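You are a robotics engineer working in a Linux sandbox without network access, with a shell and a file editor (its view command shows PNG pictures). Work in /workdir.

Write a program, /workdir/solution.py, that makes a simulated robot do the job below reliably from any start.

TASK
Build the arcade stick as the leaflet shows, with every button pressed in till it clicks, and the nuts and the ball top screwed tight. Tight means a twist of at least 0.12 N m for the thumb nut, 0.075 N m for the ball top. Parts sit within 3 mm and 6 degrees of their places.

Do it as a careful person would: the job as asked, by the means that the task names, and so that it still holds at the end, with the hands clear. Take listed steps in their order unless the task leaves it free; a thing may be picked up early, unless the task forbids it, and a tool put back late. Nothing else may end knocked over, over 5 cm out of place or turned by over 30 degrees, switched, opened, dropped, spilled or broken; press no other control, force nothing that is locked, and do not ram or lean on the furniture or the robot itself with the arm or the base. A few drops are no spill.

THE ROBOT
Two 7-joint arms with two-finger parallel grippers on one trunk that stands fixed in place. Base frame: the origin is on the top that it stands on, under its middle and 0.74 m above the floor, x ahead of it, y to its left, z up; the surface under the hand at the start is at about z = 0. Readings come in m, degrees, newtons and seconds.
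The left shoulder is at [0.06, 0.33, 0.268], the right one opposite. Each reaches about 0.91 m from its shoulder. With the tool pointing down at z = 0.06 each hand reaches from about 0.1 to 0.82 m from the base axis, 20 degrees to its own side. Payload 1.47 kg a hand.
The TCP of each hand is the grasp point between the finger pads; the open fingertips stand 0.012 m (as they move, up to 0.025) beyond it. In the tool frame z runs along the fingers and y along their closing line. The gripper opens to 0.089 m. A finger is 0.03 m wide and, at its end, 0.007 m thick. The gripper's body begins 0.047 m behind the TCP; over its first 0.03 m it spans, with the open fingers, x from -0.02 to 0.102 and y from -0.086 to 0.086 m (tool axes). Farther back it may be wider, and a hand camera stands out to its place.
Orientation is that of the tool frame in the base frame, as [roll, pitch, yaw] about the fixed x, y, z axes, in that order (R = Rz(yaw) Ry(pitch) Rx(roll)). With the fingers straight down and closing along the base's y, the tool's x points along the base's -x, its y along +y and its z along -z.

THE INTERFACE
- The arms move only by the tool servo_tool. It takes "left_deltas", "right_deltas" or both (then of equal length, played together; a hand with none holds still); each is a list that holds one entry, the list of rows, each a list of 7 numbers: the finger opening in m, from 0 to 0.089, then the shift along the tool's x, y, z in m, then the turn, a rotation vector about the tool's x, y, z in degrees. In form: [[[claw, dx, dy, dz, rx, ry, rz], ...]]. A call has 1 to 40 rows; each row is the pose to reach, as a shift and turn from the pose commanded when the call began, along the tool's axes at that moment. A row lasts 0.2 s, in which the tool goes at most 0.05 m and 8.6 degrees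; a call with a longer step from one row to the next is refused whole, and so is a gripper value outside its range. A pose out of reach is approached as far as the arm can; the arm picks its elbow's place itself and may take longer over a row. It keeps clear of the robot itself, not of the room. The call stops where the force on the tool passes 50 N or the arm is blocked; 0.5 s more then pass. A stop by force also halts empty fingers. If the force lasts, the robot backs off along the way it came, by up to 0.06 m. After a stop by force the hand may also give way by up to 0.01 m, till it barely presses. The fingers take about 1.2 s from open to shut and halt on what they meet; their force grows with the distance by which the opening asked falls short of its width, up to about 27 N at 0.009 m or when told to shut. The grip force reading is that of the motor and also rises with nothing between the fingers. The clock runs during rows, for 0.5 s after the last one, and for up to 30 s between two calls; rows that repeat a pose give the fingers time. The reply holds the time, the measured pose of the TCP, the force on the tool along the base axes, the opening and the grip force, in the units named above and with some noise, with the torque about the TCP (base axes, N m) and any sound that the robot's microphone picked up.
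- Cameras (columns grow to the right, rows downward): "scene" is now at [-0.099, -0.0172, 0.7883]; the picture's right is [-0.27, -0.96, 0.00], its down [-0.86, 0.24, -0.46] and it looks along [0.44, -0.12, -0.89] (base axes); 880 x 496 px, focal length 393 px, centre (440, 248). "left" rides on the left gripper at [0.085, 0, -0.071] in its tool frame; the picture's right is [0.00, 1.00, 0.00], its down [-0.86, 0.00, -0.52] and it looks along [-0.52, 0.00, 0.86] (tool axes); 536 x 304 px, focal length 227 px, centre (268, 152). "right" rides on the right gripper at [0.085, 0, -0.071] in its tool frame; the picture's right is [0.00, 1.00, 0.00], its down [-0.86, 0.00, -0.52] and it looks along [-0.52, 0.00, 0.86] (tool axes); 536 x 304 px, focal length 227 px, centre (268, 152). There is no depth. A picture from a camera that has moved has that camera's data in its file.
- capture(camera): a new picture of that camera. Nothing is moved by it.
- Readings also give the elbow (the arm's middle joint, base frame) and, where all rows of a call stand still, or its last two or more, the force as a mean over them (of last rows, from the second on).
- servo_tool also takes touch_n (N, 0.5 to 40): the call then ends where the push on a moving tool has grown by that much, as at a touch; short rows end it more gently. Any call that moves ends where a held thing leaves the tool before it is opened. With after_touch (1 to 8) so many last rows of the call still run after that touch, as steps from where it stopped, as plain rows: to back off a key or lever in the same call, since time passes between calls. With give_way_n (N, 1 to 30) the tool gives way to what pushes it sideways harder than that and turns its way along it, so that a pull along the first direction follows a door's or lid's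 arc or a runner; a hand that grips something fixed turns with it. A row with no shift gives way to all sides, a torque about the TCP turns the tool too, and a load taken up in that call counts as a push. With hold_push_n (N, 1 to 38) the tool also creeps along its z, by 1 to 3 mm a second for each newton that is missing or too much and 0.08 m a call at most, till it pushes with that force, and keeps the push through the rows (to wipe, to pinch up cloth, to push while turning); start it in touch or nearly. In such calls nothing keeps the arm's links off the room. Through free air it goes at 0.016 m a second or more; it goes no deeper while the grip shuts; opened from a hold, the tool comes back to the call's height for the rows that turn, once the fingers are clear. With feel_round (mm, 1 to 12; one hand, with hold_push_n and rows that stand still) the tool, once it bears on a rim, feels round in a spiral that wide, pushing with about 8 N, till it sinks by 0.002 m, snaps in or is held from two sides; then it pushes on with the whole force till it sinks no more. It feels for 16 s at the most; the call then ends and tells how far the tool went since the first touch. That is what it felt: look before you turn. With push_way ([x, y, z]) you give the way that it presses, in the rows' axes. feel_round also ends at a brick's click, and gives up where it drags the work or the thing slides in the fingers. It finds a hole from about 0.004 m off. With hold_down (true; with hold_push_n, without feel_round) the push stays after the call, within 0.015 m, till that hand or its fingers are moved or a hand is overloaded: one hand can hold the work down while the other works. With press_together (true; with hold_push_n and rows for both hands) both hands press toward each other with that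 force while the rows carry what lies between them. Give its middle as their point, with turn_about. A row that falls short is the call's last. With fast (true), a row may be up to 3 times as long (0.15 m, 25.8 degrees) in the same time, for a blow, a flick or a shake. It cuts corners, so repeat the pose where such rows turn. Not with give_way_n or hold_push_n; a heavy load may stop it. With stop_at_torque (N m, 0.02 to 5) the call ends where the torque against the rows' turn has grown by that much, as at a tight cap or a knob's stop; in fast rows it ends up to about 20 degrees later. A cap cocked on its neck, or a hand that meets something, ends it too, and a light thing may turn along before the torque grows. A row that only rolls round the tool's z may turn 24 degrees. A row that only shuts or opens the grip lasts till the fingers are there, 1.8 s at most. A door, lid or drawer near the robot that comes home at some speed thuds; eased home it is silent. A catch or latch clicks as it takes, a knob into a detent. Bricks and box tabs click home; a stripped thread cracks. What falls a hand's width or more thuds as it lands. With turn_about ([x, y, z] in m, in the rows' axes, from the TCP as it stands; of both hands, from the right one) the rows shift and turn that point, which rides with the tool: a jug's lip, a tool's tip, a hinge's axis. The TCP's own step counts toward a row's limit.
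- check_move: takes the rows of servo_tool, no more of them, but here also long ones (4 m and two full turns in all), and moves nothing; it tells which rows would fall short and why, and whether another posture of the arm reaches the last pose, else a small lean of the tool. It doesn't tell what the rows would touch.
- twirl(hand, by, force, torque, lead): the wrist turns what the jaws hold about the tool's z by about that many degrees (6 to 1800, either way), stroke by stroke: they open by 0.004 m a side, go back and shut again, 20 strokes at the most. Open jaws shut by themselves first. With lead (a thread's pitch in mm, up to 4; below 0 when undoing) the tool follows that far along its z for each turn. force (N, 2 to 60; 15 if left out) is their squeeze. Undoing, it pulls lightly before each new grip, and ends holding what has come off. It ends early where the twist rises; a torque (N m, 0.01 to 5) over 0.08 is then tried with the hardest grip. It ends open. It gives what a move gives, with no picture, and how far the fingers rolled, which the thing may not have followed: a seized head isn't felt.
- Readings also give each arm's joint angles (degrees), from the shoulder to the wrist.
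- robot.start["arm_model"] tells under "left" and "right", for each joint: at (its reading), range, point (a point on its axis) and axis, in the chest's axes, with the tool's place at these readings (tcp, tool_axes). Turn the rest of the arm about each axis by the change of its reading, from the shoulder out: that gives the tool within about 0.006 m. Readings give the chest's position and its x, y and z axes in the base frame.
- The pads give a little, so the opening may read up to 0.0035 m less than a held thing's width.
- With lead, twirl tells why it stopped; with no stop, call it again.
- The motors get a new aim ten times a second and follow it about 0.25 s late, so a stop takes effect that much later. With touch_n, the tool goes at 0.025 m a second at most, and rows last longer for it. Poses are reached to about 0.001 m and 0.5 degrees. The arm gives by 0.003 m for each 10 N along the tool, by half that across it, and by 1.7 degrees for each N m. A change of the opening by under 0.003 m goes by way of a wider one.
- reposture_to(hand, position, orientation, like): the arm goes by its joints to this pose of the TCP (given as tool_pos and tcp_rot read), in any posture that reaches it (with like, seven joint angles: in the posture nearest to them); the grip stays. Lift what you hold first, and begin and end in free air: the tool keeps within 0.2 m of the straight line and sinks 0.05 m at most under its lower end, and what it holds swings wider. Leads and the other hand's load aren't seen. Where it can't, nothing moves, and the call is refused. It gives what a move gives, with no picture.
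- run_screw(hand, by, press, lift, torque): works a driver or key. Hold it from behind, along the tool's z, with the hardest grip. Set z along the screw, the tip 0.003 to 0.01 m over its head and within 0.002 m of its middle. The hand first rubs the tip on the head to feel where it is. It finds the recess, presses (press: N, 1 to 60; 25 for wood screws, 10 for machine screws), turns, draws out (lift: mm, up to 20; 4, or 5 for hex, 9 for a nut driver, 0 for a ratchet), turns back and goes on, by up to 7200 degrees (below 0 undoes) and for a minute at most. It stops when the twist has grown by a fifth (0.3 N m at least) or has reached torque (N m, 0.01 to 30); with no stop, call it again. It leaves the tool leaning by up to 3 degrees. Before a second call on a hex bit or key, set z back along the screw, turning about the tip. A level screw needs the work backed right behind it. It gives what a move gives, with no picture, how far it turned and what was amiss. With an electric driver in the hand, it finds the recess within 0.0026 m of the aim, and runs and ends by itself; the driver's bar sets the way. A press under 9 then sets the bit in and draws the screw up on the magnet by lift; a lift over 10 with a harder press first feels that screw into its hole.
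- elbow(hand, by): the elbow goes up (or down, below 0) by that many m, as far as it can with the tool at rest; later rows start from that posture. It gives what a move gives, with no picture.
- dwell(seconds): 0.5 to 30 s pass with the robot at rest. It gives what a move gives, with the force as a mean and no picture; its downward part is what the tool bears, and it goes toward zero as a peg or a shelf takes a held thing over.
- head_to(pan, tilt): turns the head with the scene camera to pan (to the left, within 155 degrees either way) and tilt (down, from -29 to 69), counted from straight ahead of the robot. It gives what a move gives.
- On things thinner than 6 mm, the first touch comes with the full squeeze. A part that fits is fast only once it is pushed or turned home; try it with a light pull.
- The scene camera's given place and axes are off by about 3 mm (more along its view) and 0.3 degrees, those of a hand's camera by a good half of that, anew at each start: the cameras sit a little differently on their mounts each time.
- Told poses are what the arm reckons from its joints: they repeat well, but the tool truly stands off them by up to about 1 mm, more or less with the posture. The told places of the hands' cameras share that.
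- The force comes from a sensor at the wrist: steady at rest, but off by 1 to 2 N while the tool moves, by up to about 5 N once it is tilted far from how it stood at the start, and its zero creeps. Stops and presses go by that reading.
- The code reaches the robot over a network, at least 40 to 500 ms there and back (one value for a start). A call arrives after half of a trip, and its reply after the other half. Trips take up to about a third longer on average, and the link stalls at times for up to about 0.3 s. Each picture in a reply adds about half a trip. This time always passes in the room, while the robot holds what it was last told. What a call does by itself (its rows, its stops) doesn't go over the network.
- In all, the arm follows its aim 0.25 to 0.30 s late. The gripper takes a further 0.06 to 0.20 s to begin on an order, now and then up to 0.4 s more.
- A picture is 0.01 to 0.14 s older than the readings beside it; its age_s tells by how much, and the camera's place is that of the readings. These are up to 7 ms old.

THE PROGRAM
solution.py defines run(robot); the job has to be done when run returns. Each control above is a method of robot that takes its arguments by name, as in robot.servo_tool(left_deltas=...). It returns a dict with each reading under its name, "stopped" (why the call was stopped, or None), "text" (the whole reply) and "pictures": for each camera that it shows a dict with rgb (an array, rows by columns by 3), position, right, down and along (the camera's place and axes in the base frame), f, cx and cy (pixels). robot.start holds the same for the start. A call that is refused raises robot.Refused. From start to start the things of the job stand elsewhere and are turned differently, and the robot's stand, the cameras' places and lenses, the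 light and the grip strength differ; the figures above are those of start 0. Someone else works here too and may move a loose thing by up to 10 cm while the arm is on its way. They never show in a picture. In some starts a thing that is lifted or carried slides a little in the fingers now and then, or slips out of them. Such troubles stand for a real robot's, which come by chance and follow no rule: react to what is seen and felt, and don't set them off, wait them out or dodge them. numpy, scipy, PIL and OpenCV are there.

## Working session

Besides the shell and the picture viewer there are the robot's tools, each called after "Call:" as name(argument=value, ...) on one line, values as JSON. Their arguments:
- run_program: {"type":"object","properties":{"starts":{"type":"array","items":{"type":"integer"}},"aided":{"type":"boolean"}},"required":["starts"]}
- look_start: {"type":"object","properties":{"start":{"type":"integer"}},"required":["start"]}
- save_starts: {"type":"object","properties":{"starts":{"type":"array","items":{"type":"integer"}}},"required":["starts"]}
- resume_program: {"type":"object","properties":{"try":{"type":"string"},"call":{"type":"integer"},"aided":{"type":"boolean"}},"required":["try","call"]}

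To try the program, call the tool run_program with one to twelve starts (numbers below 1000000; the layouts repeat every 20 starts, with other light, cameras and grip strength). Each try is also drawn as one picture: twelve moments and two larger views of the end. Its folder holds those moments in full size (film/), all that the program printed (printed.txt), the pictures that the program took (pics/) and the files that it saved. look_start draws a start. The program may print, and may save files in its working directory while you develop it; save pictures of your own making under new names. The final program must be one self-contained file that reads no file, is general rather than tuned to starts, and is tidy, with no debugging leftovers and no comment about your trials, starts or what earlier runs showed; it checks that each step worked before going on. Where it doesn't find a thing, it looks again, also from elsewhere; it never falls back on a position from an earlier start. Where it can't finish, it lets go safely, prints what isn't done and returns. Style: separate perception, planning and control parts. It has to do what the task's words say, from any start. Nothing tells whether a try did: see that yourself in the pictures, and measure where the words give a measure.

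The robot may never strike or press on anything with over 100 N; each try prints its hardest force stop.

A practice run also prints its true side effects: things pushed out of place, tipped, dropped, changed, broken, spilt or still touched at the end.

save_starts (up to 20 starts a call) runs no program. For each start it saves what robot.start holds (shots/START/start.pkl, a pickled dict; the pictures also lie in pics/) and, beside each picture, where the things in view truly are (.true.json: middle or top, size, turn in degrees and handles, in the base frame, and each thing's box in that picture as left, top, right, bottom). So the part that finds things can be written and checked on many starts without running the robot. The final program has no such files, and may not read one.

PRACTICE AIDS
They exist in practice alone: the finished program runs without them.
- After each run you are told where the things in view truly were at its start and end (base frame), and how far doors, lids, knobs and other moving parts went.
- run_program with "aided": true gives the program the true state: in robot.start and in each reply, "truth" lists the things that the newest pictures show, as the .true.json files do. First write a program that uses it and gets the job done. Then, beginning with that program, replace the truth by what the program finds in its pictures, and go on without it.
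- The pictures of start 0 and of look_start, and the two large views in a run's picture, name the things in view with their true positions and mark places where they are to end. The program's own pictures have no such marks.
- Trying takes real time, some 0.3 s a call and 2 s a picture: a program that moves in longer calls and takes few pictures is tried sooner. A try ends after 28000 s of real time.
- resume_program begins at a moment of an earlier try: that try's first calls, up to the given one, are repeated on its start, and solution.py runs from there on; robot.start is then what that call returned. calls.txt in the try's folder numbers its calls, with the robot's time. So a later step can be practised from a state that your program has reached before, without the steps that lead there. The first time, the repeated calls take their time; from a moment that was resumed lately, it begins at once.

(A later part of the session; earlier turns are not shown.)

```bash
cd /workdir && cat src/scene.py src/planning.py src/grasps.py
```

```text
from finders import *
# ============================================================================
# Perception: what is known of the scene
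# ============================================================================

PANEL_LEVEL = CASE.height + PANEL.height
KIT_BORDER = 0.35


@dataclass(eq=False)
class Part:
    """A loose part; `merit` tells how sure the find is, and `grain` is the size of a pixel in the picture that showed it."""
    kind: Kind
    pose: Pose
    merit: float
    grain: float

    def solid(self):
        return solid_of(self.kind, self.pose)


def solid_of(kind, pose):
    return Solid(pose.p, pose.p[2] + kind.height, kind.radius, kind.half, pose.yaw)


def solids_of(kind, pose):
    shaft = [Solid(pose.p, pose.p[2] + 0.083, 0.005)] if kind is LEVER else []
    return [solid_of(kind, pose)] + shaft


class Scene:
    """The room, the case with what is mounted in it (kind and pose in the case's frame), and the loose parts."""

    def __init__(self, room):
        self.room = room
        self.case = None
        self.mounted = []
        self.loose = []
        self.stands = []

    def missing(self, kind):
        return kind.count - sum(other is kind for other, _ in self.mounted)

    @property
    def closed(self):
        return not self.missing(PANEL)

    def solids(self, without=None):
        """Everything on the table that the hand has to keep clear of."""
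        if self.case is None:
            return [Solid(np.zeros(2), 0.09, half=(1, 1))]
        solids = [Solid(np.array([0, self.case.p[1] + KIT_BORDER + 0.52]), 0.065, half=(1, 0.5)), *self.stands]
        if not self.closed:
            for u, v, half in ((106, 0, (4, 75)), (-106, 0, (4, 75)), (0, 71, (110, 4)), (0, -71, (110, 4))):
                solids.append(Solid(self.case((u * MM, v * MM, 0)), CASE.height, 0, np.array(half) * MM, self.case.yaw))
        solids += [Solid(self.case(np.r_[stud * MM, 0]), 0.063, 0.003) for stud in STUDS]
        placed = [(kind, self.case @ seat) for kind, seat in self.mounted]
        for kind, pose in placed + [(part.kind, part.pose) for part in self.loose if part is not without]:
            solids += solids_of(kind, pose)
        return solids

    def free(self, points):
        """Whether a loose part may stand at these places."""
        ground = points * (1, 1, 0)
        free = (self.room.distance(ground) > 0.003) & (norm(ground - (0.015, 0, 0)) > 0.075)
        for solid in [solid_of(CASE, self.case)] + [part.solid() for part in self.loose if part.kind is PANEL]:
            free &= solid.plan_distance(points) > 0.003
        return free

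    def in_plain_view(self, picture, part):
        corners = part.pose(np.vstack(part.kind.shape.pieces)[::5])
        ray = np.linspace(part.pose.raised(0.7 * part.kind.height).p, picture.eye, 40)
        blockers = self.solids(without=part) + [solid_of(CASE, self.case)]
        return picture.sees(corners).mean() > 0.85 and all(solid.distance(ray).min() > 0.002 for solid in blockers)

    def update(self, picture, held=None):
        """Brings the loose parts up to date with what the picture shows."""
        if held is not PANEL:
            self._update_panel(picture)
        found = []
        for kind, fit in find_parts(picture, [kind for kind in LOOSE_KINDS if self.missing(kind)], self.free):
            foreign = fit.pose.p[1] > self.case.p[1] + KIT_BORDER
            found.append(Part(kind, fit.pose, merit(kind, fit) * fit.seen ** 0.3 - 0.3 * foreign, picture.pixel_size(fit.pose.p)))
        for part in [part for part in self.loose if part.kind is not PANEL]:
            rivals = [new for new in found if overlap(new.kind, new.pose, part.kind, part.pose)]
            grain = picture.pixel_size(part.pose.p)
            if rivals:
                moved = rivals[0].kind is part.kind and norm(rivals[0].pose.p - part.pose.p) > 0.008
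                keep = self._worth(part) > max(map(self._worth, rivals)) and not (moved and grain < 1.5 * part.grain)
                found = [new for new in found if not (keep and new in rivals)]
            else:
                doubted = grain < 0.75 * part.grain or colour_share(picture, part.kind, part.pose) < 0.04
                keep = not (doubted and self.in_plain_view(picture, part))
            if not keep:
                self.loose.remove(part)
        self.loose += found

    @staticmethod
    def _worth(part):
        return part.merit - 0.3 * np.log2(part.grain)

    def _update_panel(self, picture):
        for part in self.candidates(PANEL):
            fit = refine([picture], PANEL.shape, part.pose, SLIDE_AND_TURN, (4, 2.5, 1.5))
            if fit.seen > 0.45 and fit.quality < 0.3:
                self.loose.remove(part)
            elif fit.seen > 0.45:
                part.pose = fit.pose
        if not self.closed and not self.candidates(PANEL):
            self.add_panel(find_panel([picture]))

    def add_panel(self, fit):
        if fit is not None:
            self.loose = [part for part in self.loose if part.kind is not PANEL] + [Part(PANEL, fit.pose, fit.quality, 0.001)]

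    def take(self, part):
        """Notes that a part has been lifted; its stand stays."""
        self.loose = [other for other in self.loose if other is not part]
        if part.kind in STAND_HEIGHT and part.pose.p[2] > 0.005:
            self.stands.append(solid_of(part.kind, part.pose))

    def candidates(self, kind):
        """The loose parts that may be of this kind, the likeliest first."""
        own = sorted((part for part in self.loose if part.kind is kind), key=lambda part: -part.merit)
        alike = [part for part in self.loose if {part.kind, kind} == {ORANGE, BALL} and part.grain > 0.001]
        return own + sorted(alike, key=lambda part: part.merit)

    def track_case(self, picture):
        """Fits the case, or the panel on it, to the picture; returns whether that worked."""
        hidden = [piece for kind, seat in self.mounted if kind is not PANEL for piece in self._showing(kind, seat)]
        picture = picture.without(hidden)
        shape = PANEL.shape.placed(Pose(CASE.height * UP)) if self.closed else CASE.shape
        fit = refine([picture], shape, self.case, SLIDE_AND_TURN, (3.5, 2.5, 1.5, 1.5), count=400, trust=6)
        log('   case', fit.pose.p[:2] / MM, round(fit.pose.yaw, 2), round(fit.quality, 2), round(fit.seen, 2))  # DEV
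        if fit.quality < 0.35 or fit.seen < 0.12:
            return False
        self.case = fit.pose
        return True

    def sits(self, picture, kind, seat):
        """Whether the picture shows a part of this kind in its seat."""
        shape = Shape(self._showing(kind, seat), kind.shape.contrast)
        others = [piece for other in self.mounted if other[0] is SLEEVE for piece in self._showing(*other)]
        fit = refine([picture.without(others if kind is WASHER else [])], shape, Pose(), SLIDE, (4, 2.5, 1.5))
        log('   sits', kind.name, fit.pose.p[:2] / MM, round(fit.quality, 2), round(fit.seen, 2))  # DEV
        return fit.quality > 0.3 and norm(fit.pose.p) < 0.0025

    def _showing(self, kind, seat):
        """The pieces of a mounted part that are not under the panel."""
        floor = PANEL_LEVEL if self.closed else 0.0
        pieces = [piece for piece in kind.shape.placed(self.case @ seat).pieces if piece[:, 2].max() > floor]
        return [np.maximum(piece, (-np.inf, -np.inf, floor)) for piece in pieces]
from scene import *
# ============================================================================
# Planning: postures and routes
# ============================================================================

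@dataclass
class Site:
    """A planned visit: the posture at the hover point and the tool poses there and at the work."""
    q: np.ndarray
    hover: Pose
    work: Pose
    cost: float


class Planner:
    """Chooses postures and joint-space routes for one arm that keep clear of the room, the things and the robot."""

    LINK_MARGIN = (0.018, 0.05)
    PALM_MARGIN = (0.004, 0.025)
    FINGER_MARGIN = (0.0005, 0.008)
    TRAVEL_MARGIN = (0.012, 0.03)
    SELF_MARGIN = (0.006, 0.035)
    LINK_FLOOR = 0.09
    STRAIGHT_WRIST = 15.0
    CLUTTER_HEIGHT = 0.03
    LIMIT_MARGIN = np.array([8, 8, 8, 3, 8, 8, 10])

    def __init__(self, kin, scene, rest_of_robot):
        self.kin = kin
        self.scene = scene
        self.rest_of_robot = rest_of_robot
        self.shunned = []
        self.random = np.random.default_rng(0)

    def slack(self, q, width, solids, load=None, travelling=False):
        """Clearance of postures `q`: below 0 is too close, 1 or more is ample."""
        fingers = finger_spheres(width)
        hand = np.vstack([PALM_SPHERES, fingers] + ([] if load is None else [load]))
        centres, radii = self.kin.spheres(q, hand)
        n_links, n_palm = len(self.kin.link_of), len(PALM_SPHERES)
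        link_of = np.r_[self.kin.link_of, np.full(len(hand), 6)]
        margin = np.array([self.LINK_MARGIN] * n_links + [self.PALM_MARGIN] * n_palm
                          + [self.FINGER_MARGIN] * (len(hand) - n_palm))
        margin[link_of == 5] = (0.008, 0.03)
        if travelling:
            margin = np.maximum(margin, self.TRAVEL_MARGIN)
        gap = self.scene.room.distance(centres)
        floor = np.select([link_of == 0, link_of < 6], [-1.0, self.LINK_FLOOR], self.CLUTTER_HEIGHT if travelling else -0.01)
        floor[n_links:n_links + n_palm] = self.CLUTTER_HEIGHT if travelling else 0.01
        gap = np.minimum(gap, centres[..., 2] - floor)
        hand_centres = centres[..., n_links:, :]
        low, high = hand_centres.reshape(-1, 3).min(0), hand_centres.reshape(-1, 3).max(0)
        for solid in solids:
            reach = norm(np.array(solid.half)) + solid.radius + 0.06
            if solid.top > low[2] - 0.06 and norm(solid.centre[:2] - np.clip(solid.centre[:2], low[:2], high[:2])) < reach:
                gap[..., n_links:] = np.minimum(gap[..., n_links:], solid.distance(hand_centres))
        slack = ((gap - radii - margin[:, 0]) / (margin[:, 1] - margin[:, 0]))[..., link_of > 0].min(-1)

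        others = self.rest_of_robot
        gaps = [self._gap(centres[..., link_of > 0, :], radii[link_of > 0], others[:, :3], others[:, 3]) - 0.006]
        for near, far in ((link_of <= 1, link_of >= 4), (link_of == 2, link_of >= 5), (link_of == 3, link_of == 6)):
            gaps.append(self._gap(centres[..., near, :], radii[near], centres[..., far, :], radii[far]))
        own = (np.min(gaps, 0) - self.SELF_MARGIN[0]) / (self.SELF_MARGIN[1] - self.SELF_MARGIN[0])
        return np.minimum(slack, own)

    @staticmethod
    def _gap(a, ra, b, rb):
        a, b = a.astype(np.float32), b.astype(np.float32)
        square = np.sum(a * a, -1)[..., None] + np.sum(b * b, -1)[..., None, :] - 2 * a @ np.swapaxes(b, -1, -2)
        return (np.sqrt(np.maximum(square, 0)) - (ra[:, None] + rb).astype(np.float32)).min((-1, -2))

    def strain(self, q):
        """Penalty for postures near the joint limits or a singularity, with the wrist bent back or the elbow swung out."""
        near_limit = np.maximum(1 - self.kin.limit_gap(q) / (3 * self.LIMIT_MARGIN), 0) ** 2
        J = self.kin.jacobian(q) * np.array([1, 1, 1, 0.25, 0.25, 0.25])[:, None]
        weakest = np.sqrt(np.maximum(np.linalg.eigvalsh(J @ np.swapaxes(J, -1, -2))[..., 0], 0))
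        axes, origins = self.kin.frames(q)
        swing, behind = axes[3][..., 2, 1], np.maximum(-0.15 - origins[3][..., 0], 0)
        bent_back = q[..., 5] < self.STRAIGHT_WRIST
        return 4 * near_limit.sum(-1) + 8 * np.maximum(1 - weakest / 0.07, 0) ** 2 + 3 * swing ** 2 + 25 * behind + 4 * bent_back

    def sites(self, options, now, width, solids, rise, load=None, spin=0.0):
        """Yields ways to work at one of `options` (pose, extra cost), coming straight down from `rise` above it; good ones first.

        With `spin`, the tool must also be free to roll that many degrees to either side.
        """
        batches = [self.kin.postures(pose) for pose, _ in options]
        q = np.concatenate(batches)
        which = np.concatenate([np.full(len(b), k) for k, b in enumerate(batches)])
        fits = (self.kin.limit_gap(q) > self.LIMIT_MARGIN + spin * np.eye(7)[6]).all(1)
        q, which = q[fits], which[fits]
        if not len(q):
            return
        cost = self.strain(q) + np.array([extra for _, extra in options])[which]
        for posture in self.shunned:
            cost += 20 * (np.abs(q - posture).max(1) < 30)
        if now is not None:
            cost += np.abs(q - now)[:, :6].max(1) / 50 + np.abs(q - now)[:, 6] / 150
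        slack = np.concatenate([self.slack(chunk, width, solids) for chunk in np.array_split(q, len(q) // 300 + 1)])
        order = np.argsort(np.where(slack > 0, cost + self._crowding(slack), np.inf))[:(slack > 0).sum()]
        for first in range(0, min(len(order), 900), 60):
            batch = order[first:first + 60]
            hovers, extra = self._approaches(q[batch], width, solids, rise, load, spin)
            for k in np.argsort(cost[batch] + extra)[:min(np.isfinite(extra).sum(), 4)]:
                work = options[which[batch[k]]][0]
                yield Site(hovers[k], work.raised(rise), work, float(cost[batch[k]] + extra[k]))

    def can_sink(self, q, shift, width, solids):
        """Whether the tool can go on from posture `q` by `shift`, sideways first and then straight down."""
        above = self.kin.follow(q, shift * (1, 1, 0), steps=1)[-1]
        return self.slack(self.kin.follow(above, shift * UP, steps=5), width, solids).min() > -0.15

    def _approaches(self, q, width, solids, rise, load, spin):
        """The hover postures that lead down to `q`, and their extra costs; infinite where the way isn't free."""
        path = self.kin.follow(q, rise * UP, steps=5)
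        rolls = [self.kin.follow(q, np.zeros(3), way * spin * UP, steps=int(spin / 20) + 1) for way in (1, -1) if spin]
        checked = np.concatenate([path, *rolls])
        slack = np.minimum(self.slack(checked, width, solids).min(0), self.slack(path[-1], width, solids, load, True) + 0.01)
        ends = self.kin.frames(path[[0, -1]])[1][6]
        fits = (self.kin.limit_gap(checked) > self.LIMIT_MARGIN / 2).all((0, 2)) & (norm(ends[1] - ends[0] - rise * UP) < 0.004)
        return path[-1], np.where(fits & (slack > 0), self._crowding(slack) + self.strain(path[-1]) / 2, np.inf)

    @staticmethod
    def _crowding(slack):
        return 8 * np.maximum(1 - slack, 0) ** 2

    def route(self, start, goal, width, solids, load=None):
        """Postures to pass through on the way from `start` to `goal`, or None."""
        def slack(q):
            return self.slack(q, width, solids, load, travelling=True)

        ends = np.array([start, goal])
        allowed = np.minimum(slack(ends) - 0.05, 0)

        def clear(a, b):
            line = np.linspace(a, b, int(np.abs(b - a).max() / 2.5) + 2)
            near_end = np.abs(line[:, None] - ends).max(-1) < 25
            need = np.where(near_end, allowed, 0).min(1)
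            coarse = slice(len(line) // 8, None, len(line) // 4 + 1)
            return bool((slack(line[coarse]) >= need[coarse]).all() and (slack(line) >= need).all())

        if clear(start, goal):
            return self._split([start, goal])
        lifted = [self.kin.follow(ends, h * UP)[-1] for h in (0.06, 0.14)]
        middle = [(pair[0] + pair[1]) / 2 for pair in lifted]
        for spread in (12, 30, 60):
            blend = self.random.random((150, 1))
            vias = lifted[0][0] * blend + lifted[0][1] * (1 - blend) + self.random.normal(0, spread, (150, 7))
            vias = np.vstack(middle + lifted + [vias])
            vias = vias[(self.kin.limit_gap(vias) > self.LIMIT_MARGIN / 2).all(1)]
            vias = vias[slack(vias) > 0.3]
            length = norm(vias - start) + norm(vias - goal) + 150 * (1 + self.kin.frames(vias)[0][6][:, 2, 2])
            vias = vias[np.argsort(length)[:30]]
            from_start, to_goal = [], []
            for via in vias:
                first, second = clear(start, via), clear(via, goal)
                if first and second:
                    return self._split([start, via, goal])
                from_start += [via] * first
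                to_goal += [via] * second
            for a, b in sorted(itertools.product(from_start, to_goal), key=lambda ab: norm(ab[0] - ab[1]))[:40]:
                if clear(a, b):
                    return self._split([start, a, b, goal])
        return None

    def _split(self, postures):
        """Cuts the legs that the robot would refuse: where the tool strays, and long ones with the wrist bent back."""
        result = []
        for a, b in zip(postures, postures[1:]):
            track = self.kin.frames(np.linspace(a, b, 15))[1][6]
            strays = norm(track - np.linspace(track[0], track[-1], 15)).max() > 0.14
            sinks = track[:, 2].min() < min(track[0, 2], track[-1, 2]) - 0.03
            awkward = min(a[5], b[5]) < self.STRAIGHT_WRIST and np.abs(b - a)[:6].max() > 40
            result += self._split([a, (a + b) / 2, b]) if strays or sinks or awkward else [b]
        return result


from planning import *
# ============================================================================
# Planning: grasps, seats and views
# ============================================================================

@dataclass
class Handling:
    """How a kind is held and put in. Heights of the part's foot are over the table.

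    width: what the grip reads on it; contact: height of the grip over its foot; depth: how far the fingertips reach below that;
    meets: foot height where it first can bear on something; enters: foot height to lower it to; seat: foot height when done.
    """
    width: float
    contact: float
    depth: float
    meets: float
    enters: float
    seat: float
    play: float = 0.014


WORKING_BASE = np.array([0.06, -0.33])
HANDLING = {
    LEVER: Handling(0.052, 0.032, 0.007, 0.022, 0.008, 0.008),
    BOARD: Handling(0.040, 0.006, 0.004, 0.022, 0.013, 0.013),
    PANEL: Handling(0.0595, 0.003, 0.005, 0.063, 0.048, 0.048, play=0.0085),
    NUT: Handling(0.0195, 0.0105, 0.0065, 0.063, 0.056, 0.051),
    TEAL: Handling(0.0328, 0.022, 0.006, 0.051, 0.042, 0.030),
    ORANGE: Handling(0.0328, 0.022, 0.006, 0.051, 0.042, 0.030),
    WHITE: Handling(0.0268, 0.022, 0.006, 0.051, 0.042, 0.030),
    SLEEVE: Handling(0.0136, 0.030, 0.008, 0.091, 0.042, 0.042),
    WASHER: Handling(0.0375, 0.0012, 0.0032, 0.091, 0.0545, 0.051),
    BALL: Handling(0.0347, 0.0148, 0.0098, 0.091, 0.085, 0.082)}


def seat_at(kind, spot):
    """Where a part belongs, in the case's frame; `spot` is in mm."""
    return Pose([*np.array(spot) * MM, HANDLING[kind].seat])


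def pinch(kind, pose, heading, pitch):
    """The tool pose that grips an upright part from outside."""
    handling, R = HANDLING[kind], tool_down(heading, pitch)
    sideways = np.sign(pitch) * 0.007
    depth = min(handling.depth, 0.005) if pitch else handling.depth
    tool = Pose(pose.raised(handling.contact).p - R @ (sideways, 0, fingertip(handling.width) - depth), R)
    lowest = tool((np.sign(pitch) * FINGER_HALF_WIDTH, 0, fingertip(handling.width)))[2]
    return tool.raised(max(0.0015 - lowest, 0))


def panel_pinch(pose, flipped, pitch):
    """The tool pose that dips a corner of each finger into a hole of the panel, to pinch the web between them."""
    back, front = WHITE_HOLES[0], ORANGE_HOLES[0]
    across = unit(back - front)
    middle = (back - 12.3 * across + front + 15.3 * across) / 2 * MM
    R = tool_down(bearing(across) - 90 + 180 * flipped, pitch if flipped else -pitch)
    dip = min(HANDLING[PANEL].depth, pose.p[2] + PANEL.height - 0.0003)
    corner = (FINGER_HALF_WIDTH if flipped else -FINGER_HALF_WIDTH, 0, fingertip(0.061))
    return pose @ Pose(np.r_[middle, PANEL.height - dip] - R @ corner, R)


def grasps(kind, pose, leaning=False):
    """Tool poses that take the part, with their costs. A part taken `leaning` has to be set down and taken anew."""
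    if kind is PANEL:
        return [(panel_pinch(pose, flipped, pitch), abs(pitch - 42) / 4 + flipped) for flipped in (0, 1) for pitch in (42, 36, 48)]
    headings = pose.yaw + np.arange(0, 360, {LEVER: 90, BOARD: 180}.get(kind, 15))
    pitches = (-50, -35, -20, 20, 35, 50) if leaning else (0,)
    return [(pinch(kind, pose, heading, pitch), abs(pitch) / 15 + (pitch < 0)) for heading in headings for pitch in pitches]


def placings(kind, target, in_hand, step=15):
    """Tool poses that bring the held part to `target`."""
    return [target @ Pose(R=rot_z(turn)) @ in_hand.inverse() for turn in np.arange(0, 360, kind.symmetry or step)]


def with_view_of(scene, tools):
    """Costs for tool poses over the case: the camera sees the open case best from its rim, the panel from its middle."""
    off_middle = [norm((tool(CAMERA_IN_TOOL.p) - scene.case.p)[:2]) for tool in tools]
    return [(tool, 15 * off if scene.closed else 50 * max(0.095 - off, 0)) for tool, off in zip(tools, off_middle)]


def room_at(scene, points):
    """How far these places on the table are from the nearest thing."""
    solids = scene.solids() + [solid_of(CASE, scene.case)]
    return np.min([scene.room.distance(points * (1, 1, 0))] + [solid.plan_distance(points) for solid in solids], 0)


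def free_spots(scene, kind, near):
    """Poses on the table where a part can be stood and taken from straight above, with their costs."""
    points = table_grid(0.0)[::6, ::6].reshape(-1, 3)
    points = points[(points[:, 0] > 0.13) & (points[:, 0] < 0.47) & (points[:, 1] > scene.room.wall_y + 0.15)]
    points = points[norm(points[:, :2] - WORKING_BASE) > 0.2]
    cost = 150 * np.maximum(kind.reach + 0.04 - room_at(scene, points), 0) + 3 * norm((points - near)[:, :2])
    spots = []
    for k in np.argsort(cost):
        if len(spots) < 3 and all(norm(points[k] - spot.p) > 0.06 for spot, _ in spots):
            spots += [(upright(points[k]), cost[k])]
    turns = np.arange(0, kind.symmetry, 45) if kind.symmetry else [0]
    return [(upright(spot.p, turn), cost) for spot, cost in spots for turn in turns]


def load_spheres(kind, in_hand):
    """Spheres (tool frame) round a held part."""
    if kind is PANEL:
        spheres = [(x, y, 0.0015, 0.018) for x in np.linspace(-0.1, 0.1, 7) for y in np.linspace(-0.065, 0.065, 5)]
    else:
        spheres = [(0, 0, kind.height / 2, max(kind.reach, kind.height / 2))]
    spheres = np.array(spheres)
    return np.c_[in_hand(spheres[:, :3]), spheres[:, 3]]


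def views(target, distance):
    """Tool poses from which the camera looks at `target`; the straighter down, the less they cost."""
    options = []
    for heading, pitch in itertools.product(range(0, 360, 30), (-46, -31, -15, 0)):
        R = tool_down(heading, pitch)
        camera = Pose(R=R) @ CAMERA_IN_TOOL
        cost = abs(pitch + 31) / 10 + 3 * abs(np.sin(np.radians(heading)))
        options.append((Pose(target - distance * camera.R[:, 2] - camera.p, R), cost))
    return options
```

```bash
cd /workdir && cat src/control.py src/skills.py
```

```text
from grasps import *
# ============================================================================
# Control: the arms
# ============================================================================

class Arm:
    """One arm's moves. It keeps track of the commanded pose, which the rows are relative to."""

    def __init__(self, link, side):
        self.link = link
        self.side = side
        self.kin = Kinematics(link.robot.start['arm_model'][side], np.array(link.reply['chest position']))
        self.aim = self.pose
        self.opening = FULL_OPEN

    def reading(self, name):
        return np.array(self.link.reply[f'{self.side}_{name}'])

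    @property
    def pose(self):
        return Pose(self.reading('tool_pos'), Rotation.from_euler('xyz', self.reading('tcp_rot'), degrees=True).as_matrix())

    @property
    def q(self):
        return self.reading('joint angles')

    @property
    def width(self):
        return float(self.reading('width'))

    @property
    def force(self):
        return self.reading('force')

    def spheres(self):
        centres, radii = self.kin.spheres(self.q, np.vstack([PALM_SPHERES, finger_spheres(self.width)]))
        return np.c_[centres, radii]

    def call(self, name, **arguments):
        """Runs a control that leaves the tool wherever it ends."""
        reply = self.link.call(name, hand=self.side, **arguments)
        self.aim = self.pose
        return reply

    def play(self, poses, opening=None, **options):
        """Sends the tool through `poses`, one row each; returns why it stopped early, or None."""
        opening = self.opening if opening is None else float(np.clip(opening, 0, FULL_OPEN))
        back = self.aim.inverse()
        rows = [[opening, *map(float, back(p.p)), *map(float, turn_of(back.R @ p.R))] for p in poses]
        reply = self.link.call('servo_tool', **{f'{self.side}_deltas': [rows]}, **options)
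        self.opening = opening
        yields = 'hold_push_n' in options or 'give_way_n' in options
        self.aim = self.pose if reply['stopped'] or yields else poses[-1]
        return reply['stopped']

    def line(self, start, goal, step):
        turn = turn_of(goal.R @ start.R.T)
        count = int(max(1, np.ceil(norm(goal.p - start.p) / step), np.ceil(norm(turn) / 8)))
        return [Pose(start.p + (goal.p - start.p) * t, rot_vec(turn * t) @ start.R) for t in np.arange(1, count + 1) / count]

    def move(self, *goals, opening=None, step=0.04, rest=0, **options):
        """Straight moves through `goals`, followed by `rest` rows at rest."""
        poses = [self.aim]
        for goal in goals:
            poses += self.line(poses[-1], goal, step)
        return self.play(poses[1:] + poses[-1:] * rest, opening, **options)

    def shift(self, by, **options):
        return self.move(self.aim.shifted(np.asarray(by, float)), **options)

    def roll(self, degrees, lead=0.0):
        """Poses that turn the tool about its z and advance it by `lead` per turn."""
        count = int(np.ceil(abs(degrees) / 23)) or 1
        return [self.aim @ Pose((0, 0, lead * angle / 360), rot_z(angle)) for angle in np.linspace(0, degrees, count + 1)[1:]]

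    def grip(self, opening):
        return self.play([self.aim], opening)

    def reposture(self, q, pose=None):
        pose = self.kin.tool(q) if pose is None else pose
        reply = self.call('reposture_to', position=pose.p.tolist(), like=q.tolist(),
                          orientation=Rotation.from_matrix(pose.R).as_euler('xyz', degrees=True).tolist())
        if not reply['stopped']:
            self.aim = pose
        return reply['stopped']


class Link:
    """The line to the robot; it remembers the newest readings."""

    def __init__(self, robot):
        self.robot = robot
        self.reply = robot.start

    def call(self, name, **arguments):
        self.reply = {**self.reply, **getattr(self.robot, name)(**arguments)}
        self.calls = getattr(self, 'calls', 0) + 1  # DEV
        extra = [l for l in self.reply['text'].split('\n') if not l.startswith(('left_', 'right_', 'chest', 'head', 'time', 'left j', 'right j', 'taken'))]  # DEV
        if name != 'capture' and any(extra): log('     #', self.calls, name, self.reply['time'], extra, np.array(self.reply['right_force']))  # DEV
        return self.reply

    @property
    def heard(self):
        """What the microphone picked up during the last call."""
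        return ' '.join(line for line in self.reply['text'].splitlines() if line.startswith('heard'))
STOP_AT_TROUBLE = False  # DEV
def truth(worker, kind, pose):  # DEV
    things = [t for t in worker.link.reply.get('truth') or [] if t['name'].endswith(kind.name)]  # DEV
    if not things: return ''  # DEV
    t = min(things, key=lambda t: norm(np.array(t['centre'][:2]) - pose.p[:2]))  # DEV
    return f"TRUE {(np.array(t['centre']) * 1000).round().astype(int).tolist()} yaw {t.get('yaw')} tilt {t.get('tilt')} z {t.get('foot_top_z')}"  # DEV
def dump(worker, shot):  # DEV
    import pickle  # DEV
    state = dict(reply={k: v for k, v in worker.link.reply.items() if k not in ('pictures', 'text')}, correction=worker.correction, rest=worker.planner.rest_of_robot, spheres=worker.arm.spheres()[:len(worker.arm.kin.link_of)],  # DEV
                 case=worker.scene.case and (worker.scene.case.p, worker.scene.case.R), room=(worker.scene.room.wall_y, worker.scene.room.leaflets), load=worker.load and (worker.load.kind.name, worker.load.in_hand.p, worker.load.in_hand.R),  # DEV
                 mounted=[(k.name, s.p) for k, s in worker.scene.mounted], loose=[(p.kind.name, p.pose.p, p.pose.R, p.merit, p.grain) for p in worker.scene.loose], stands=[vars(s) for s in worker.scene.stands])  # DEV
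    with open('states.pkl', 'ab') as out: pickle.dump((worker.link.calls, state), out)  # DEV
from control import *
# ============================================================================
# Control: the skills of the working hand
# ============================================================================

class Trouble(Exception):
    """A step did not work out."""


@dataclass
class Load:
    """The part in the hand, and its pose in the tool frame."""
    kind: Kind
    in_hand: Pose


@dataclass
class Thread:
    """A screwed part's pitch (m), its squeeze while it is run down, and the twists (N m) to ask for, best first."""
    lead: float
    squeeze: float
    twists: tuple


THREADS = {NUT: Thread(0.0008, 0.0045, (0.19, 0.16)), BALL: Thread(0.001, 0.004, (0.14, 0.11))}


class Worker:
    """The right hand with its camera: goes places, looks, takes parts and puts them in."""

    CARRY_HEIGHT = 0.13
    PICK_RISE = 0.095
    STROKE = 160.0
    SHUT = 0.004

    def __init__(self, link, scene, arm, idle_arm):
        self.link = link
        self.scene = scene
        self.arm = arm
        self.idle_arm = idle_arm
        self.planner = Planner(arm.kin, scene, np.vstack([HEAD_POLE, idle_arm.spheres()]))
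        self.correction = np.zeros(7)
        self.load = None

    # ---- looking ----

    def picture(self):
        self.link.call('dwell', seconds=0.5)
        shot = self.link.call('capture', camera=self.arm.side)['pictures'][self.arm.side]
        links = self.arm.spheres()[:len(self.arm.kin.link_of)]
        fingers = [self.arm.pose(piece) for piece in finger_pieces(self.arm.width)]
        log('  picture', self.link.calls, self.link.reply['time'], self.arm.pose.p / MM, self.arm.q.round())  # DEV
        dump(self, shot)  # DEV
        return Picture(shot, self.correction, np.vstack([self.planner.rest_of_robot, links]), fingers)

    def picture_from(self, target, distance):
        self.visit(views(np.asarray(target, float), distance), self.arm.width, 0.0)
        return self.picture()

    def calibrate(self, panel):
        """Finds how the camera truly sits on the hand, from pictures of the panel taken while the tool rolls."""
        spots = [panel.pose((x, y, 0.13)) for x in (-0.03, 0.03) for y in (-0.03, 0.03)]
        self.visit([(Pose(p, tool_down(heading)), 0.0) for p in spots for heading in range(0, 360, 30)], FULL_OPEN, 0.0, spin=110)
        pictures = []
        for turn in (-110, 110, 110):
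            self.arm.play(self.arm.roll(turn), FULL_OPEN)
            pictures.append(self.picture())
        self.arm.play(self.arm.roll(-110))
        fit = find_panel(pictures)
        if fit is not None:
            fit = refine(pictures, PANEL.shape, fit.pose, SLIDE_AND_TURN + CAMERA, (5, 3, 2, 1.5, 1.5), count=400)
            log('calibration', pictures[0].correction, fit.pose.p / MM, fit.pose.yaw, fit.quality, fit.seen)  # DEV
        if fit is None or fit.quality < 0.55:
            self.scene.loose.remove(panel)
            raise Trouble('the panel was not seen well enough to set the camera by')
        self.correction = pictures[0].correction
        self.scene.add_panel(fit)

    # ---- going places ----

    def plan(self, options, width, rise, spin=0.0, without=None):
        """The best site among `options` that there is a route to, and that route; or None."""
        load = self.load and load_spheres(self.load.kind, self.load.in_hand)
        sites = self.planner.sites(options, self.arm.q, width, self.scene.solids(without), rise, load, spin)
        for site in itertools.islice(sites, 8):
            route = self.planner.route(self.arm.q, site.q, max(width, self.arm.width), self.scene.solids(), load)
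            if route is not None:
                return site, route
        return None

    def travel(self, site, route):
        for q in route:
            self.go_by_joints(q, site.hover if q is route[-1] else None)
        return site

    def go_by_joints(self, q, pose=None, halvings=3):
        try:
            self.check(self.arm.reposture(q, pose))
        except self.link.robot.Refused:
            log('   refused', self.arm.q.round(), q.round())  # DEV
            if not halvings:
                self.planner.shunned.append(q)
                raise
            self.go_by_joints((self.arm.q + q) / 2, None, halvings - 1)
            self.go_by_joints(q, pose, halvings - 1)
        if np.abs(self.arm.q - q).max() > 12: log('   posture off', self.arm.q.round(), q.round())  # DEV
        if np.abs(self.arm.q - q).max() > 30:
            self.planner.shunned.append(q)
            raise Trouble('the arm took another posture than planned')

    def visit(self, options, width, rise, spin=0.0):
        """Goes to hover over one of the tool poses in `options`."""
        plan = self.plan(options, width, rise, spin)
        if plan is None:
            raise Trouble('there is no free way to the place')
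        return self.travel(*plan)

    def check(self, stopped):
        """Makes sure that a move through free air ended well and that the load is still there."""
        if self.load and abs(self.arm.width - HANDLING[self.load.kind].width) > 0.005:
            kind, self.load = self.load.kind, None
            raise Trouble(f'the {kind.name} slipped out of the fingers')
        if stopped:
            raise Trouble(f'the arm was stopped: {stopped}')

    def rise_to(self, height):
        """Lifts the tool straight up till the TCP is at `height`."""
        if height > self.arm.aim.p[2]:
            self.check(self.arm.shift((height - self.arm.aim.p[2]) * UP, step=0.025))

    def sink(self, goal, free, touch):
        """Goes over `goal`, then down: briskly till `free` above it, and on by feel. Returns the height that is left."""
        above = goal.raised(self.arm.aim.p[2] - goal.p[2])
        self.check(self.arm.move(above, goal.raised(min(free, above.p[2] - goal.p[2])), step=0.02))
        self.arm.move(goal, step=0.004, touch_n=touch)
        return self.arm.pose.p[2] - goal.p[2]

    # ---- taking and setting down ----

    def approach(self, part):
        """Hovers over the part with the fingers ready; returns the site and whether the grasp leans, or None."""
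        handling = HANDLING[part.kind]
        opening = handling.width + handling.play
        for leaning in (False, True):
            plan = self.plan(grasps(part.kind, part.pose, leaning), opening, self.PICK_RISE, without=part)
            if plan is not None:
                site = self.travel(*plan)
                self.arm.grip(opening)
                log(' approach', part.kind.name, part.pose.p / MM, 'leaning' * leaning, round(site.cost, 1))  # DEV
                return site, leaning
        return None

    def take(self, part, site):
        """Looks at the part from the site and lifts it; returns False if it isn't there as expected."""
        kind, handling, expected = part.kind, HANDLING[part.kind], part.pose
        picture = self.picture()
        self.scene.update(picture)
        near = [other for other in self.scene.loose if other.kind is kind and norm(other.pose.p - expected.p) < 0.012]
        if not near:
            log('   not there')  # DEV
            return False
        part = near[0]
        fit = refine([picture], kind.shape, part.pose, SLIDE_AND_TURN if kind.symmetry else SLIDE, (5, 2.5, 1.5, 1.5))
        turn = float(wrap(fit.pose.yaw - expected.yaw, kind.symmetry)) if kind.symmetry else 0.0
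        goal = upright(fit.pose.p, turn) @ Pose(-expected.p) @ site.work
        log('   seen', fit.pose.p / MM, round(turn, 1), round(fit.quality, 2), round(fit.seen, 2), truth(self, kind, fit.pose))  # DEV
        if merit(kind, fit) < 0.5:
            self.scene.loose.remove(part)
            return False
        if abs(turn) > 12 or not self.planner.can_sink(self.arm.q, goal.p - site.hover.p, self.arm.opening, self.scene.solids(part)):
            log('   replan')  # DEV
            return False
        goal = goal.shifted(self.arm.aim.p - self.arm.pose.p)
        if self.sink(goal, kind.height - handling.contact + handling.depth + 0.01, 5) < 0.003:
            self.arm.grip(handling.width - 0.012)
            log('   grip', self.arm.width, (self.arm.pose.p - goal.p) / MM)  # DEV
            if abs(self.arm.width - handling.width) < 0.003:
                self.load = Load(kind, self.arm.pose.inverse() @ upright(fit.pose.p, expected.yaw + turn))
                self.scene.take(part)
            else:
                self.arm.grip(handling.width + handling.play)
        self.rise_to(site.hover.p[2])
        return self.load is not None

    def release(self, play):
        kind, self.load = self.load.kind, None
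        self.arm.grip(HANDLING[kind].width + play)

    def set_down(self):
        """Stands the held part on a free spot of the table."""
        kind, in_hand = self.load.kind, self.load.in_hand
        handling = HANDLING[kind]
        for _ in range(3):
            spots = free_spots(self.scene, kind, self.arm.pose.p)
            options = [(tool, cost) for spot, cost in spots for tool in placings(kind, spot, in_hand, step=30)]
            site = self.visit(options, handling.width + handling.play, self.PICK_RISE)
            picture = self.picture()
            self.scene.update(picture.without(self.load_pieces()), kind)
            spot = site.work @ in_hand
            if room_at(self.scene, spot.p) > kind.reach + 0.01:
                break
        else:
            raise Trouble('there is no free spot on the table')
        self.sink(site.work.raised(-0.002), 0.014, 3)
        spot = self.arm.pose @ in_hand
        self.release(handling.play)
        self.scene.loose.append(Part(kind, upright(spot.p * (1, 1, 0), spot.yaw), 2.0, 0.002))
        self.rise_to(site.hover.p[2])

    def load_pieces(self):
        return self.load.kind.shape.placed(self.arm.pose @ self.load.in_hand).pieces

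    # ---- putting in ----

    def sight_load(self, picture):
        """Measures how the part lies in the fingers."""
        kind, tool = self.load.kind, self.arm.pose
        pose = search([picture], kind.shape, tool @ self.load.in_hand, 0.005, 0.0006)
        fit = refine([picture], kind.shape, pose, SLIDE_AND_TURN if kind.symmetry else SLIDE, count=300)
        log('   held', ((tool.inverse() @ fit.pose).p - self.load.in_hand.p) / MM, fit.pose.p / MM, round(fit.pose.yaw, 1), round(fit.quality, 2), round(fit.seen, 2), truth(self, kind, fit.pose))  # DEV
        if fit.quality > 0.3:
            self.load.in_hand = tool.inverse() @ fit.pose

    def sight_case(self, picture):
        if not self.scene.track_case(picture.without(self.load_pieces()) if self.load else picture):
            raise Trouble('the case is not where it was')

    def insert(self, seat):
        """Lowers the held part into its seat, as far as it goes in the fingers."""
        kind = self.load.kind
        handling = HANDLING[kind]
        entry = seat.raised(handling.enters - handling.seat)
        if kind is PANEL:
            self.peek_past_panel(entry)
        options = with_view_of(self.scene, placings(kind, self.scene.case @ entry, self.load.in_hand))
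        spin = self.STROKE / 2 if kind in THREADS else 0.0
        site = self.visit(options, handling.width + (0.009 if spin else 0.002), self.CARRY_HEIGHT - handling.enters, spin)
        log(' insert', kind.name, round(site.cost, 1))  # DEV
        for _ in range(3):
            picture = self.picture()
            self.sight_load(picture)
            if kind is not PANEL:
                self.sight_case(picture)
            held, target = self.arm.pose @ self.load.in_hand, self.scene.case @ entry
            turn = float(wrap(target.yaw - held.yaw, kind.symmetry)) if kind.symmetry else 0.0
            goal = upright(target.p, turn) @ Pose(-held.p) @ self.arm.aim
            if self.lower_in(goal, handling):
                return site
            self.rise_to(site.hover.p[2])
        raise Trouble(f'the {kind.name} does not go in')

    def peek_past_panel(self, entry):
        """The held panel hides the case from above, so the case is looked at from beside it."""
        shifts = [(0, 0.11, 0), (0, -0.11, 0), (0.12, 0, 0)]
        options = [(self.scene.case @ entry.shifted(shift) @ self.load.in_hand.inverse(), 0.0) for shift in shifts]
        self.visit([(tool.raised(self.CARRY_HEIGHT - entry.p[2]), cost) for tool, cost in options], self.arm.width, 0.0)
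        self.sight_case(self.picture())

    def lower_in(self, goal, handling):
        """Sinks the part to `goal`; where it catches on a rim, feels round for the way in."""
        beyond = 0.001
        left = self.sink(goal.raised(-beyond), handling.meets - handling.enters + beyond + 0.007, 3) - beyond
        for _ in range(2):
            log('   left', round(left / MM, 1), (self.arm.pose.p - goal.p)[:2] / MM, truth(self, self.load.kind, self.arm.pose @ self.load.in_hand))  # DEV
            self.check(None)
            if left < 0.0025:
                return True
            self.arm.play([self.arm.aim] * 2, hold_push_n=8, feel_round=4, push_way=(-UP @ self.arm.aim.R).tolist())
            left = self.arm.pose.p[2] - goal.p[2]
            if left > 0.0025:
                self.arm.shift(-(left + beyond) * UP, step=0.004, touch_n=4)
                left = self.arm.pose.p[2] - goal.p[2]
        return left < 0.0025

    def press(self, seat):
        """Presses the button that rests in its hole with the shut fingers till it clicks."""
        top = (self.scene.case @ seat).raised(TEAL.height).p
        over = Pose(np.r_[self.arm.aim.p[:2], top[2] + fingertip(self.SHUT)], self.arm.aim.R)
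        self.check(self.arm.move(over.raised(0.02), step=0.02))
        self.arm.grip(self.SHUT)
        for force in (7, 14, 25):
            self.sink(over.raised(-0.012), 0.019, force)
            heard = self.link.heard
            log('   press', force, heard, (self.arm.pose.p - over.p) / MM)  # DEV
            self.check(self.arm.move(over.raised(0.007), step=0.01))
            if 'snap' in heard or 'click' in heard:
                return
        raise Trouble('the button did not click')

    def screw(self, kind):
        """Runs the part down its thread stroke by stroke, then tightens it."""
        handling, thread = HANDLING[kind], THREADS[kind]
        loose, travel = handling.width + 0.009, handling.enters - handling.seat
        lowest, rolled = self.arm.aim.p[2] - travel, 0.0
        self.load = None
        for _ in range(int(1.7 * travel / thread.lead * 360 / self.STROKE)):
            self.check(self.arm.play([self.arm.aim, *self.arm.roll(-self.STROKE / 2 - rolled)], loose))
            self.arm.grip(handling.width - thread.squeeze)
            if abs(self.arm.width - handling.width) > 0.003:
                raise Trouble(f'the {kind.name} is not between the fingers')
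            before = self.arm.aim
            stopped = self.arm.play(self.arm.roll(self.STROKE, thread.lead * (before.p[2] > lowest)), stop_at_torque=0.06)
            rolled = (before.inverse() @ self.arm.aim).yaw - self.STROKE / 2
            if stopped:
                break
        else:
            raise Trouble(f'the {kind.name} does not take on its thread')
        log('   strokes', _ + 1, round(rolled), (self.arm.pose.p[2] - lowest) / MM, truth(self, kind, self.arm.pose))  # DEV
        for twist in thread.twists:
            self.check(self.arm.play([self.arm.aim, *self.arm.roll(-self.STROKE / 4 - rolled)], loose))
            before = self.arm.aim
            reply = self.arm.call('twirl', by=60, force=15, torque=twist, lead=thread.lead / MM)
            rolled = (before.inverse() @ self.arm.aim).yaw - self.STROKE / 4
            self.arm.grip(loose)
            if 'rose to the torque' in reply['text']:
                return
        raise Trouble(f'the {kind.name} did not get tight')
```

```bash
cd /workdir && cat src/job.py tools/build.py tools/st.py tools/dims.py
```

```text
from skills import *
# ============================================================================
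# Control: the job
# ============================================================================

STEPS = ([(LEVER, LEVER_AT), (BOARD, BOARD_AT), (PANEL, (0, 0))] + [(NUT, stud) for stud in STUDS]
         + [(kind, hole) for kind, holes in ((TEAL, TEAL_HOLES), (ORANGE, ORANGE_HOLES), (WHITE, WHITE_HOLES)) for hole in holes]
         + [(SLEEVE, LEVER_AT), (WASHER, LEVER_AT), (BALL, LEVER_AT)])
BUTTONS = (TEAL, ORANGE, WHITE)


class Job:
    """Surveys the table and mounts the parts in the leaflet's order."""

    IDLE_POSTURE = np.array([-25.0, -30, 0, 125, 0, 85, 0])
    ATTEMPTS = 4

    def __init__(self, robot):
        self.link = Link(robot)
        self.arm, self.idle_arm = Arm(self.link, 'right'), Arm(self.link, 'left')
        spheres = self.arm.spheres()
        nearest_wall = min((spheres[:, 1] - spheres[:, 3]).min() - 0.005, self.arm.kin.shoulder[1] - 0.15)
        self.scene = Scene(Room(nearest_wall, [(-1.0, 1.0, 0.48)]))
        self.worker = None

    def run(self):
        try:
            self.park_idle_arm()
            self.persist(self.survey)
            for kind, spot in STEPS:
                log('STEP', kind.name, spot, self.link.calls, self.link.reply['time'])  # DEV
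                self.persist(self.mount, kind, seat_at(kind, spot))
            print('The arcade stick is built.')
        except (Trouble, self.link.robot.Refused) as trouble:
            left = ', '.join(kind.name for kind, _ in STEPS[len(self.scene.mounted):])
            print(f'Stopped because {trouble}. Not done: {left}.')
        self.withdraw()

    def persist(self, step, *arguments):
        """Runs a step, and again after what went wrong has been cleared up."""
        for attempts_left in reversed(range(self.ATTEMPTS)):
            try:
                return step(*arguments)
            except (Trouble, self.link.robot.Refused) as trouble:
                log('TROUBLE', trouble, self.link.calls)  # DEV
                print('trouble:', trouble, self.link.calls)  # DEV
                if not attempts_left or STOP_AT_TROUBLE:  # DEV
                    raise  # DEV
                if not attempts_left:
                    raise
                self.worker.rise_to(0.17)

    # ---- finding things ----

    def park_idle_arm(self):
        planner = Planner(self.idle_arm.kin, self.scene, np.vstack([HEAD_POLE, self.arm.spheres()]))
        for q in planner.route(self.idle_arm.q, self.IDLE_POSTURE, FULL_OPEN, self.scene.solids()) or [self.IDLE_POSTURE]:
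            self.idle_arm.reposture(q)
        self.worker = Worker(self.link, self.scene, self.arm, self.idle_arm)

    def survey(self):
        """Finds the wall, the leaflets and the case, sets the camera by the panel, and maps the parts."""
        self.arm.grip(Worker.SHUT)
        pictures = self.find_room()
        pictures += list(self.sweep())
        self.scene.room.leaflets = find_leaflets(pictures, 0.45) or self.scene.room.leaflets
        case, panel = find_case(pictures), find_panel(pictures)
        if case is None or panel is None:
            raise Trouble('the case and the panel were not both found')
        self.scene.case, self.scene.loose = case.pose, []
        self.scene.add_panel(panel)
        self.worker.calibrate(self.scene.loose[0])
        for picture in pictures:
            picture.correct(self.worker.correction)
        self.scene.case = refine(pictures, CASE.shape, case.pose, SLIDE_AND_TURN).pose
        for picture in pictures:
            self.scene.update(picture, PANEL)
        log('room', self.scene.room.wall_y, np.array(self.scene.room.leaflets).tolist(), 'case', self.scene.case.p / MM, self.scene.case.yaw)  # DEV
        for kind in LOOSE_KINDS: log('  ', kind.name, kind.count, [(*(p.pose.p[:2] / MM).round().astype(int).tolist(), round(p.merit, 2)) for p in self.scene.loose if p.kind is kind])  # DEV

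    def find_room(self):
        pictures, beyond = [], self.arm.kin.shoulder[1] - 0.09
        for y, distance in ((-0.3, 0.45), (-0.5, 0.5)):
            pictures.append(self.worker.picture_from((0.33, y, 0), distance))
            wall = find_wall(pictures, beyond)
            if wall is not None:
                break
        self.scene.room = Room(-0.85 if wall is None else wall, find_leaflets(pictures, 0.45) or self.scene.room.leaflets)
        return pictures

    def sweep(self, shift=0.0):
        """Yields pictures that cover the table from the wall to the far side of the kit."""
        rows = self.scene.room.wall_y + np.array([0.61, 0.375, 0.14]) + shift
        for x, y in [(0.4 - shift, y) for y in rows] + [(0.14 + shift, y) for y in rows[::-1]]:
            plan = self.worker.plan(views(np.array([x, y, 0]), 0.29), self.arm.width, 0.0)
            if plan is not None:
                self.worker.travel(*plan)
                yield self.worker.picture()

    def look_for(self, kind):
        """Looks the table over, if need be a second time from other places, till a part of this kind shows."""
        self.arm.grip(Worker.SHUT)
        for picture in itertools.chain(self.sweep(0.05), self.sweep()):
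            self.scene.update(picture)
            if self.scene.candidates(kind):
                return
        raise Trouble(f'no {kind.name} is to be seen')

    # ---- mounting ----

    def fetch(self, kind):
        """Ends with a part of this kind held the way it is put in."""
        for _ in range(8):
            if not self.scene.candidates(kind):
                self.look_for(kind)
            for part in self.scene.candidates(kind):
                reached = self.worker.approach(part)
                if reached is not None:
                    break
            else:
                raise Trouble(f'no {kind.name} can be reached')
            site, leaning = reached
            if part.kind is not kind:
                self.scene.update(self.worker.picture())
            elif self.worker.take(part, site):
                if not leaning:
                    return
                self.worker.set_down()
        raise Trouble(f'the {kind.name} could not be taken')

    def mount(self, kind, seat):
        worker = self.worker
        if worker.load is None:
            self.fetch(kind)
        site = worker.insert(seat)
        if kind in THREADS:
            worker.screw(kind)
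        else:
            worker.release(0.005 if kind is BOARD else 0.007)
        if kind in BUTTONS:
            worker.press(seat)
        worker.rise_to(site.hover.p[2])
        picture = worker.picture()
        self.scene.mounted.append((kind, seat))
        if not (self.scene.track_case(picture) and (kind is PANEL or self.scene.sits(picture, kind, seat))):
            log('   DOUBT', truth(worker, kind, self.scene.case @ seat))  # DEV
        self.scene.update(picture)

    def withdraw(self):
        """Leaves the hand empty and high above the work."""
        try:
            if self.worker.load is not None:
                self.worker.set_down()
            self.worker.rise_to(0.2)
        except (Trouble, self.link.robot.Refused) as trouble:
            print(f'The hand could not withdraw: {trouble}.')


def run(robot):
    Job(robot).run()
"""build.py [dev] : concatenates src into solution.py; without 'dev' strips the DEV lines."""
import sys,re
dev='dev' in sys.argv
order='geometry robot_model parts vision finders scene planning grasps control skills job'.split()
head='"""Builds the arcade stick with the right arm, guided by its hand camera and its sense of touch."""\n'
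out=[]
for name in order:
    lines=open(f'/workdir/src/{name}.py').read().split('\n')
    lines=[l for l in lines if not re.match(r'from (%s) import \*'%'|'.join(order),l)]
    if not dev: lines=[l for l in lines if not l.rstrip().endswith('# DEV')]
    out.append('\n'.join(lines).strip('\n'))
text=head+'\n\n\n'.join(out)+'\n'
for a in sys.argv[1:]:
    if a.endswith('.py'): text+='\n\n'+open(a).read()
compile(text,'solution.py','exec')
open('/workdir/solution.py','w').write(text); print(len(text.split('\n')),'lines')
import sys,os; sys.path.insert(0,'/workdir/tools'); sys.path.insert(0,'/workdir/src'); os.chdir('/tmp')
from vis import draw,save,loadpic,glob,time
from job import *
import pickle,functools
np.set_printoptions(precision=2,suppress=True,linewidth=190)
KN={k.name:k for k in LOOSE_KINDS+[PANEL,CASE]}
@functools.lru_cache(None)
def states(run):
    out={}
    with open(glob.glob(f'/workdir/runs/{run}')[0]+'/states.pkl','rb') as f:
        while True:
            try: n,s=pickle.load(f); out[n]=s
            except EOFError: return out
def get(run,n,corr=None):
    S=states(run); s=S[n]; r=s['reply']
    files=sorted(glob.glob(f'/workdir/runs/{run}/pics/*_right.png'),key=lambda f:int(os.path.basename(f).split('_')[0]))
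    files=files[len(files)-len(S):]; f=files[sorted(S).index(n)]
    tool=Pose(r['right_tool_pos'],Rotation.from_euler('xyz',r['right_tcp_rot'],degrees=True).as_matrix())
    p=Picture(loadpic(f),S[max(S)]['correction'] if corr is None else corr,np.vstack([s['rest'],s['spheres']]),[tool(x) for x in finger_pieces(r['right_width'])])
    sc=Scene(Room(*s['room'])); sc.case=s['case'] and Pose(*s['case']); sc.mounted=[(KN[k],Pose(x)) for k,x in s['mounted']]
    sc.loose=[Part(KN[a[0]],Pose(a[1],a[2]),*a[3:]) for a in s['loose']]; sc.stands=[Solid(**d) for d in s['stands']]
    p.scene,p.tool,p.reply,p.file,p.n,p.run=sc,tool,r,f,n,run; p.load=s['load'] and Load(KN[s['load'][0]],Pose(*s['load'][1:]))
    return p
def planner(p):
    st=pickle.load(open('/workdir/shots/0/start.pkl','rb'))
    K=Kinematics(st['arm_model']['right'],np.array(p.reply['chest position'])); return Planner(K,p.scene,states(p.run)[p.n]['rest'])
"""Fit shape parameters to pictures: each sample (picture, pose) has its own slide (and turn)."""
from st import *
def fit_dims(samples,make,x0,free=SLIDE_AND_TURN,iters=6,names=None):
    x=np.array(x0,float); poses=[s[1] for s in samples]
    for it in range(iters):
        H=np.eye(len(x))*0.5; g=np.zeros(len(x)); Q=[]
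        for k,(p,_) in enumerate(samples):
            sh=make(x); f=refine([p],sh,poses[k],free,count=300); pose=poses[k]=f.pose; Q.append(f.quality)
            e=outline(p,sh,pose,300); uv=p.project(pose(e.points)); off,ok=nearest_edges(p,e,uv,2.5); ok&=p.sees(pose(e.points))
            def dist(shape,ps):
                hs=[Hull(p,piece,ps) for piece in (*shape.pieces,*shape.sunk)]; return np.array([h.distance(uv) for h in hs])
            d0=dist(sh,pose); own=np.abs(d0).argmin(0); ar=np.arange(len(uv))
            Jx=np.column_stack([-(dist(make(x+0.1*a),pose)-d0)[own,ar]/0.1 for a in np.eye(len(x))])[ok]
            Jp=np.column_stack([-(dist(sh,Pose(pose.p+np.eye(6)[a][:3]*1e-4,rot_vec(np.eye(6)[a][3:]*.1)@pose.R))-d0)[own,ar]/0.1 for a in free])[ok]
            w=1/(1+(off[ok]/1.2)**2); A=np.linalg.inv(Jp.T*w@Jp+1e-3*np.eye(len(free))); B=Jx.T*w@Jp
            H+=Jx.T*w@Jx-B@A@B.T; g+=Jx.T*w@off[ok]-B@A@(Jp.T*w@off[ok])
        if it in (0,iters-1): print(x,'q',np.round(np.percentile(Q,[0,25,50,100]),2))
        x+=np.linalg.solve(H,g)
    print('  ->',x,'sd',np.sqrt(np.diag(np.linalg.inv(H)))); return x,poses
```

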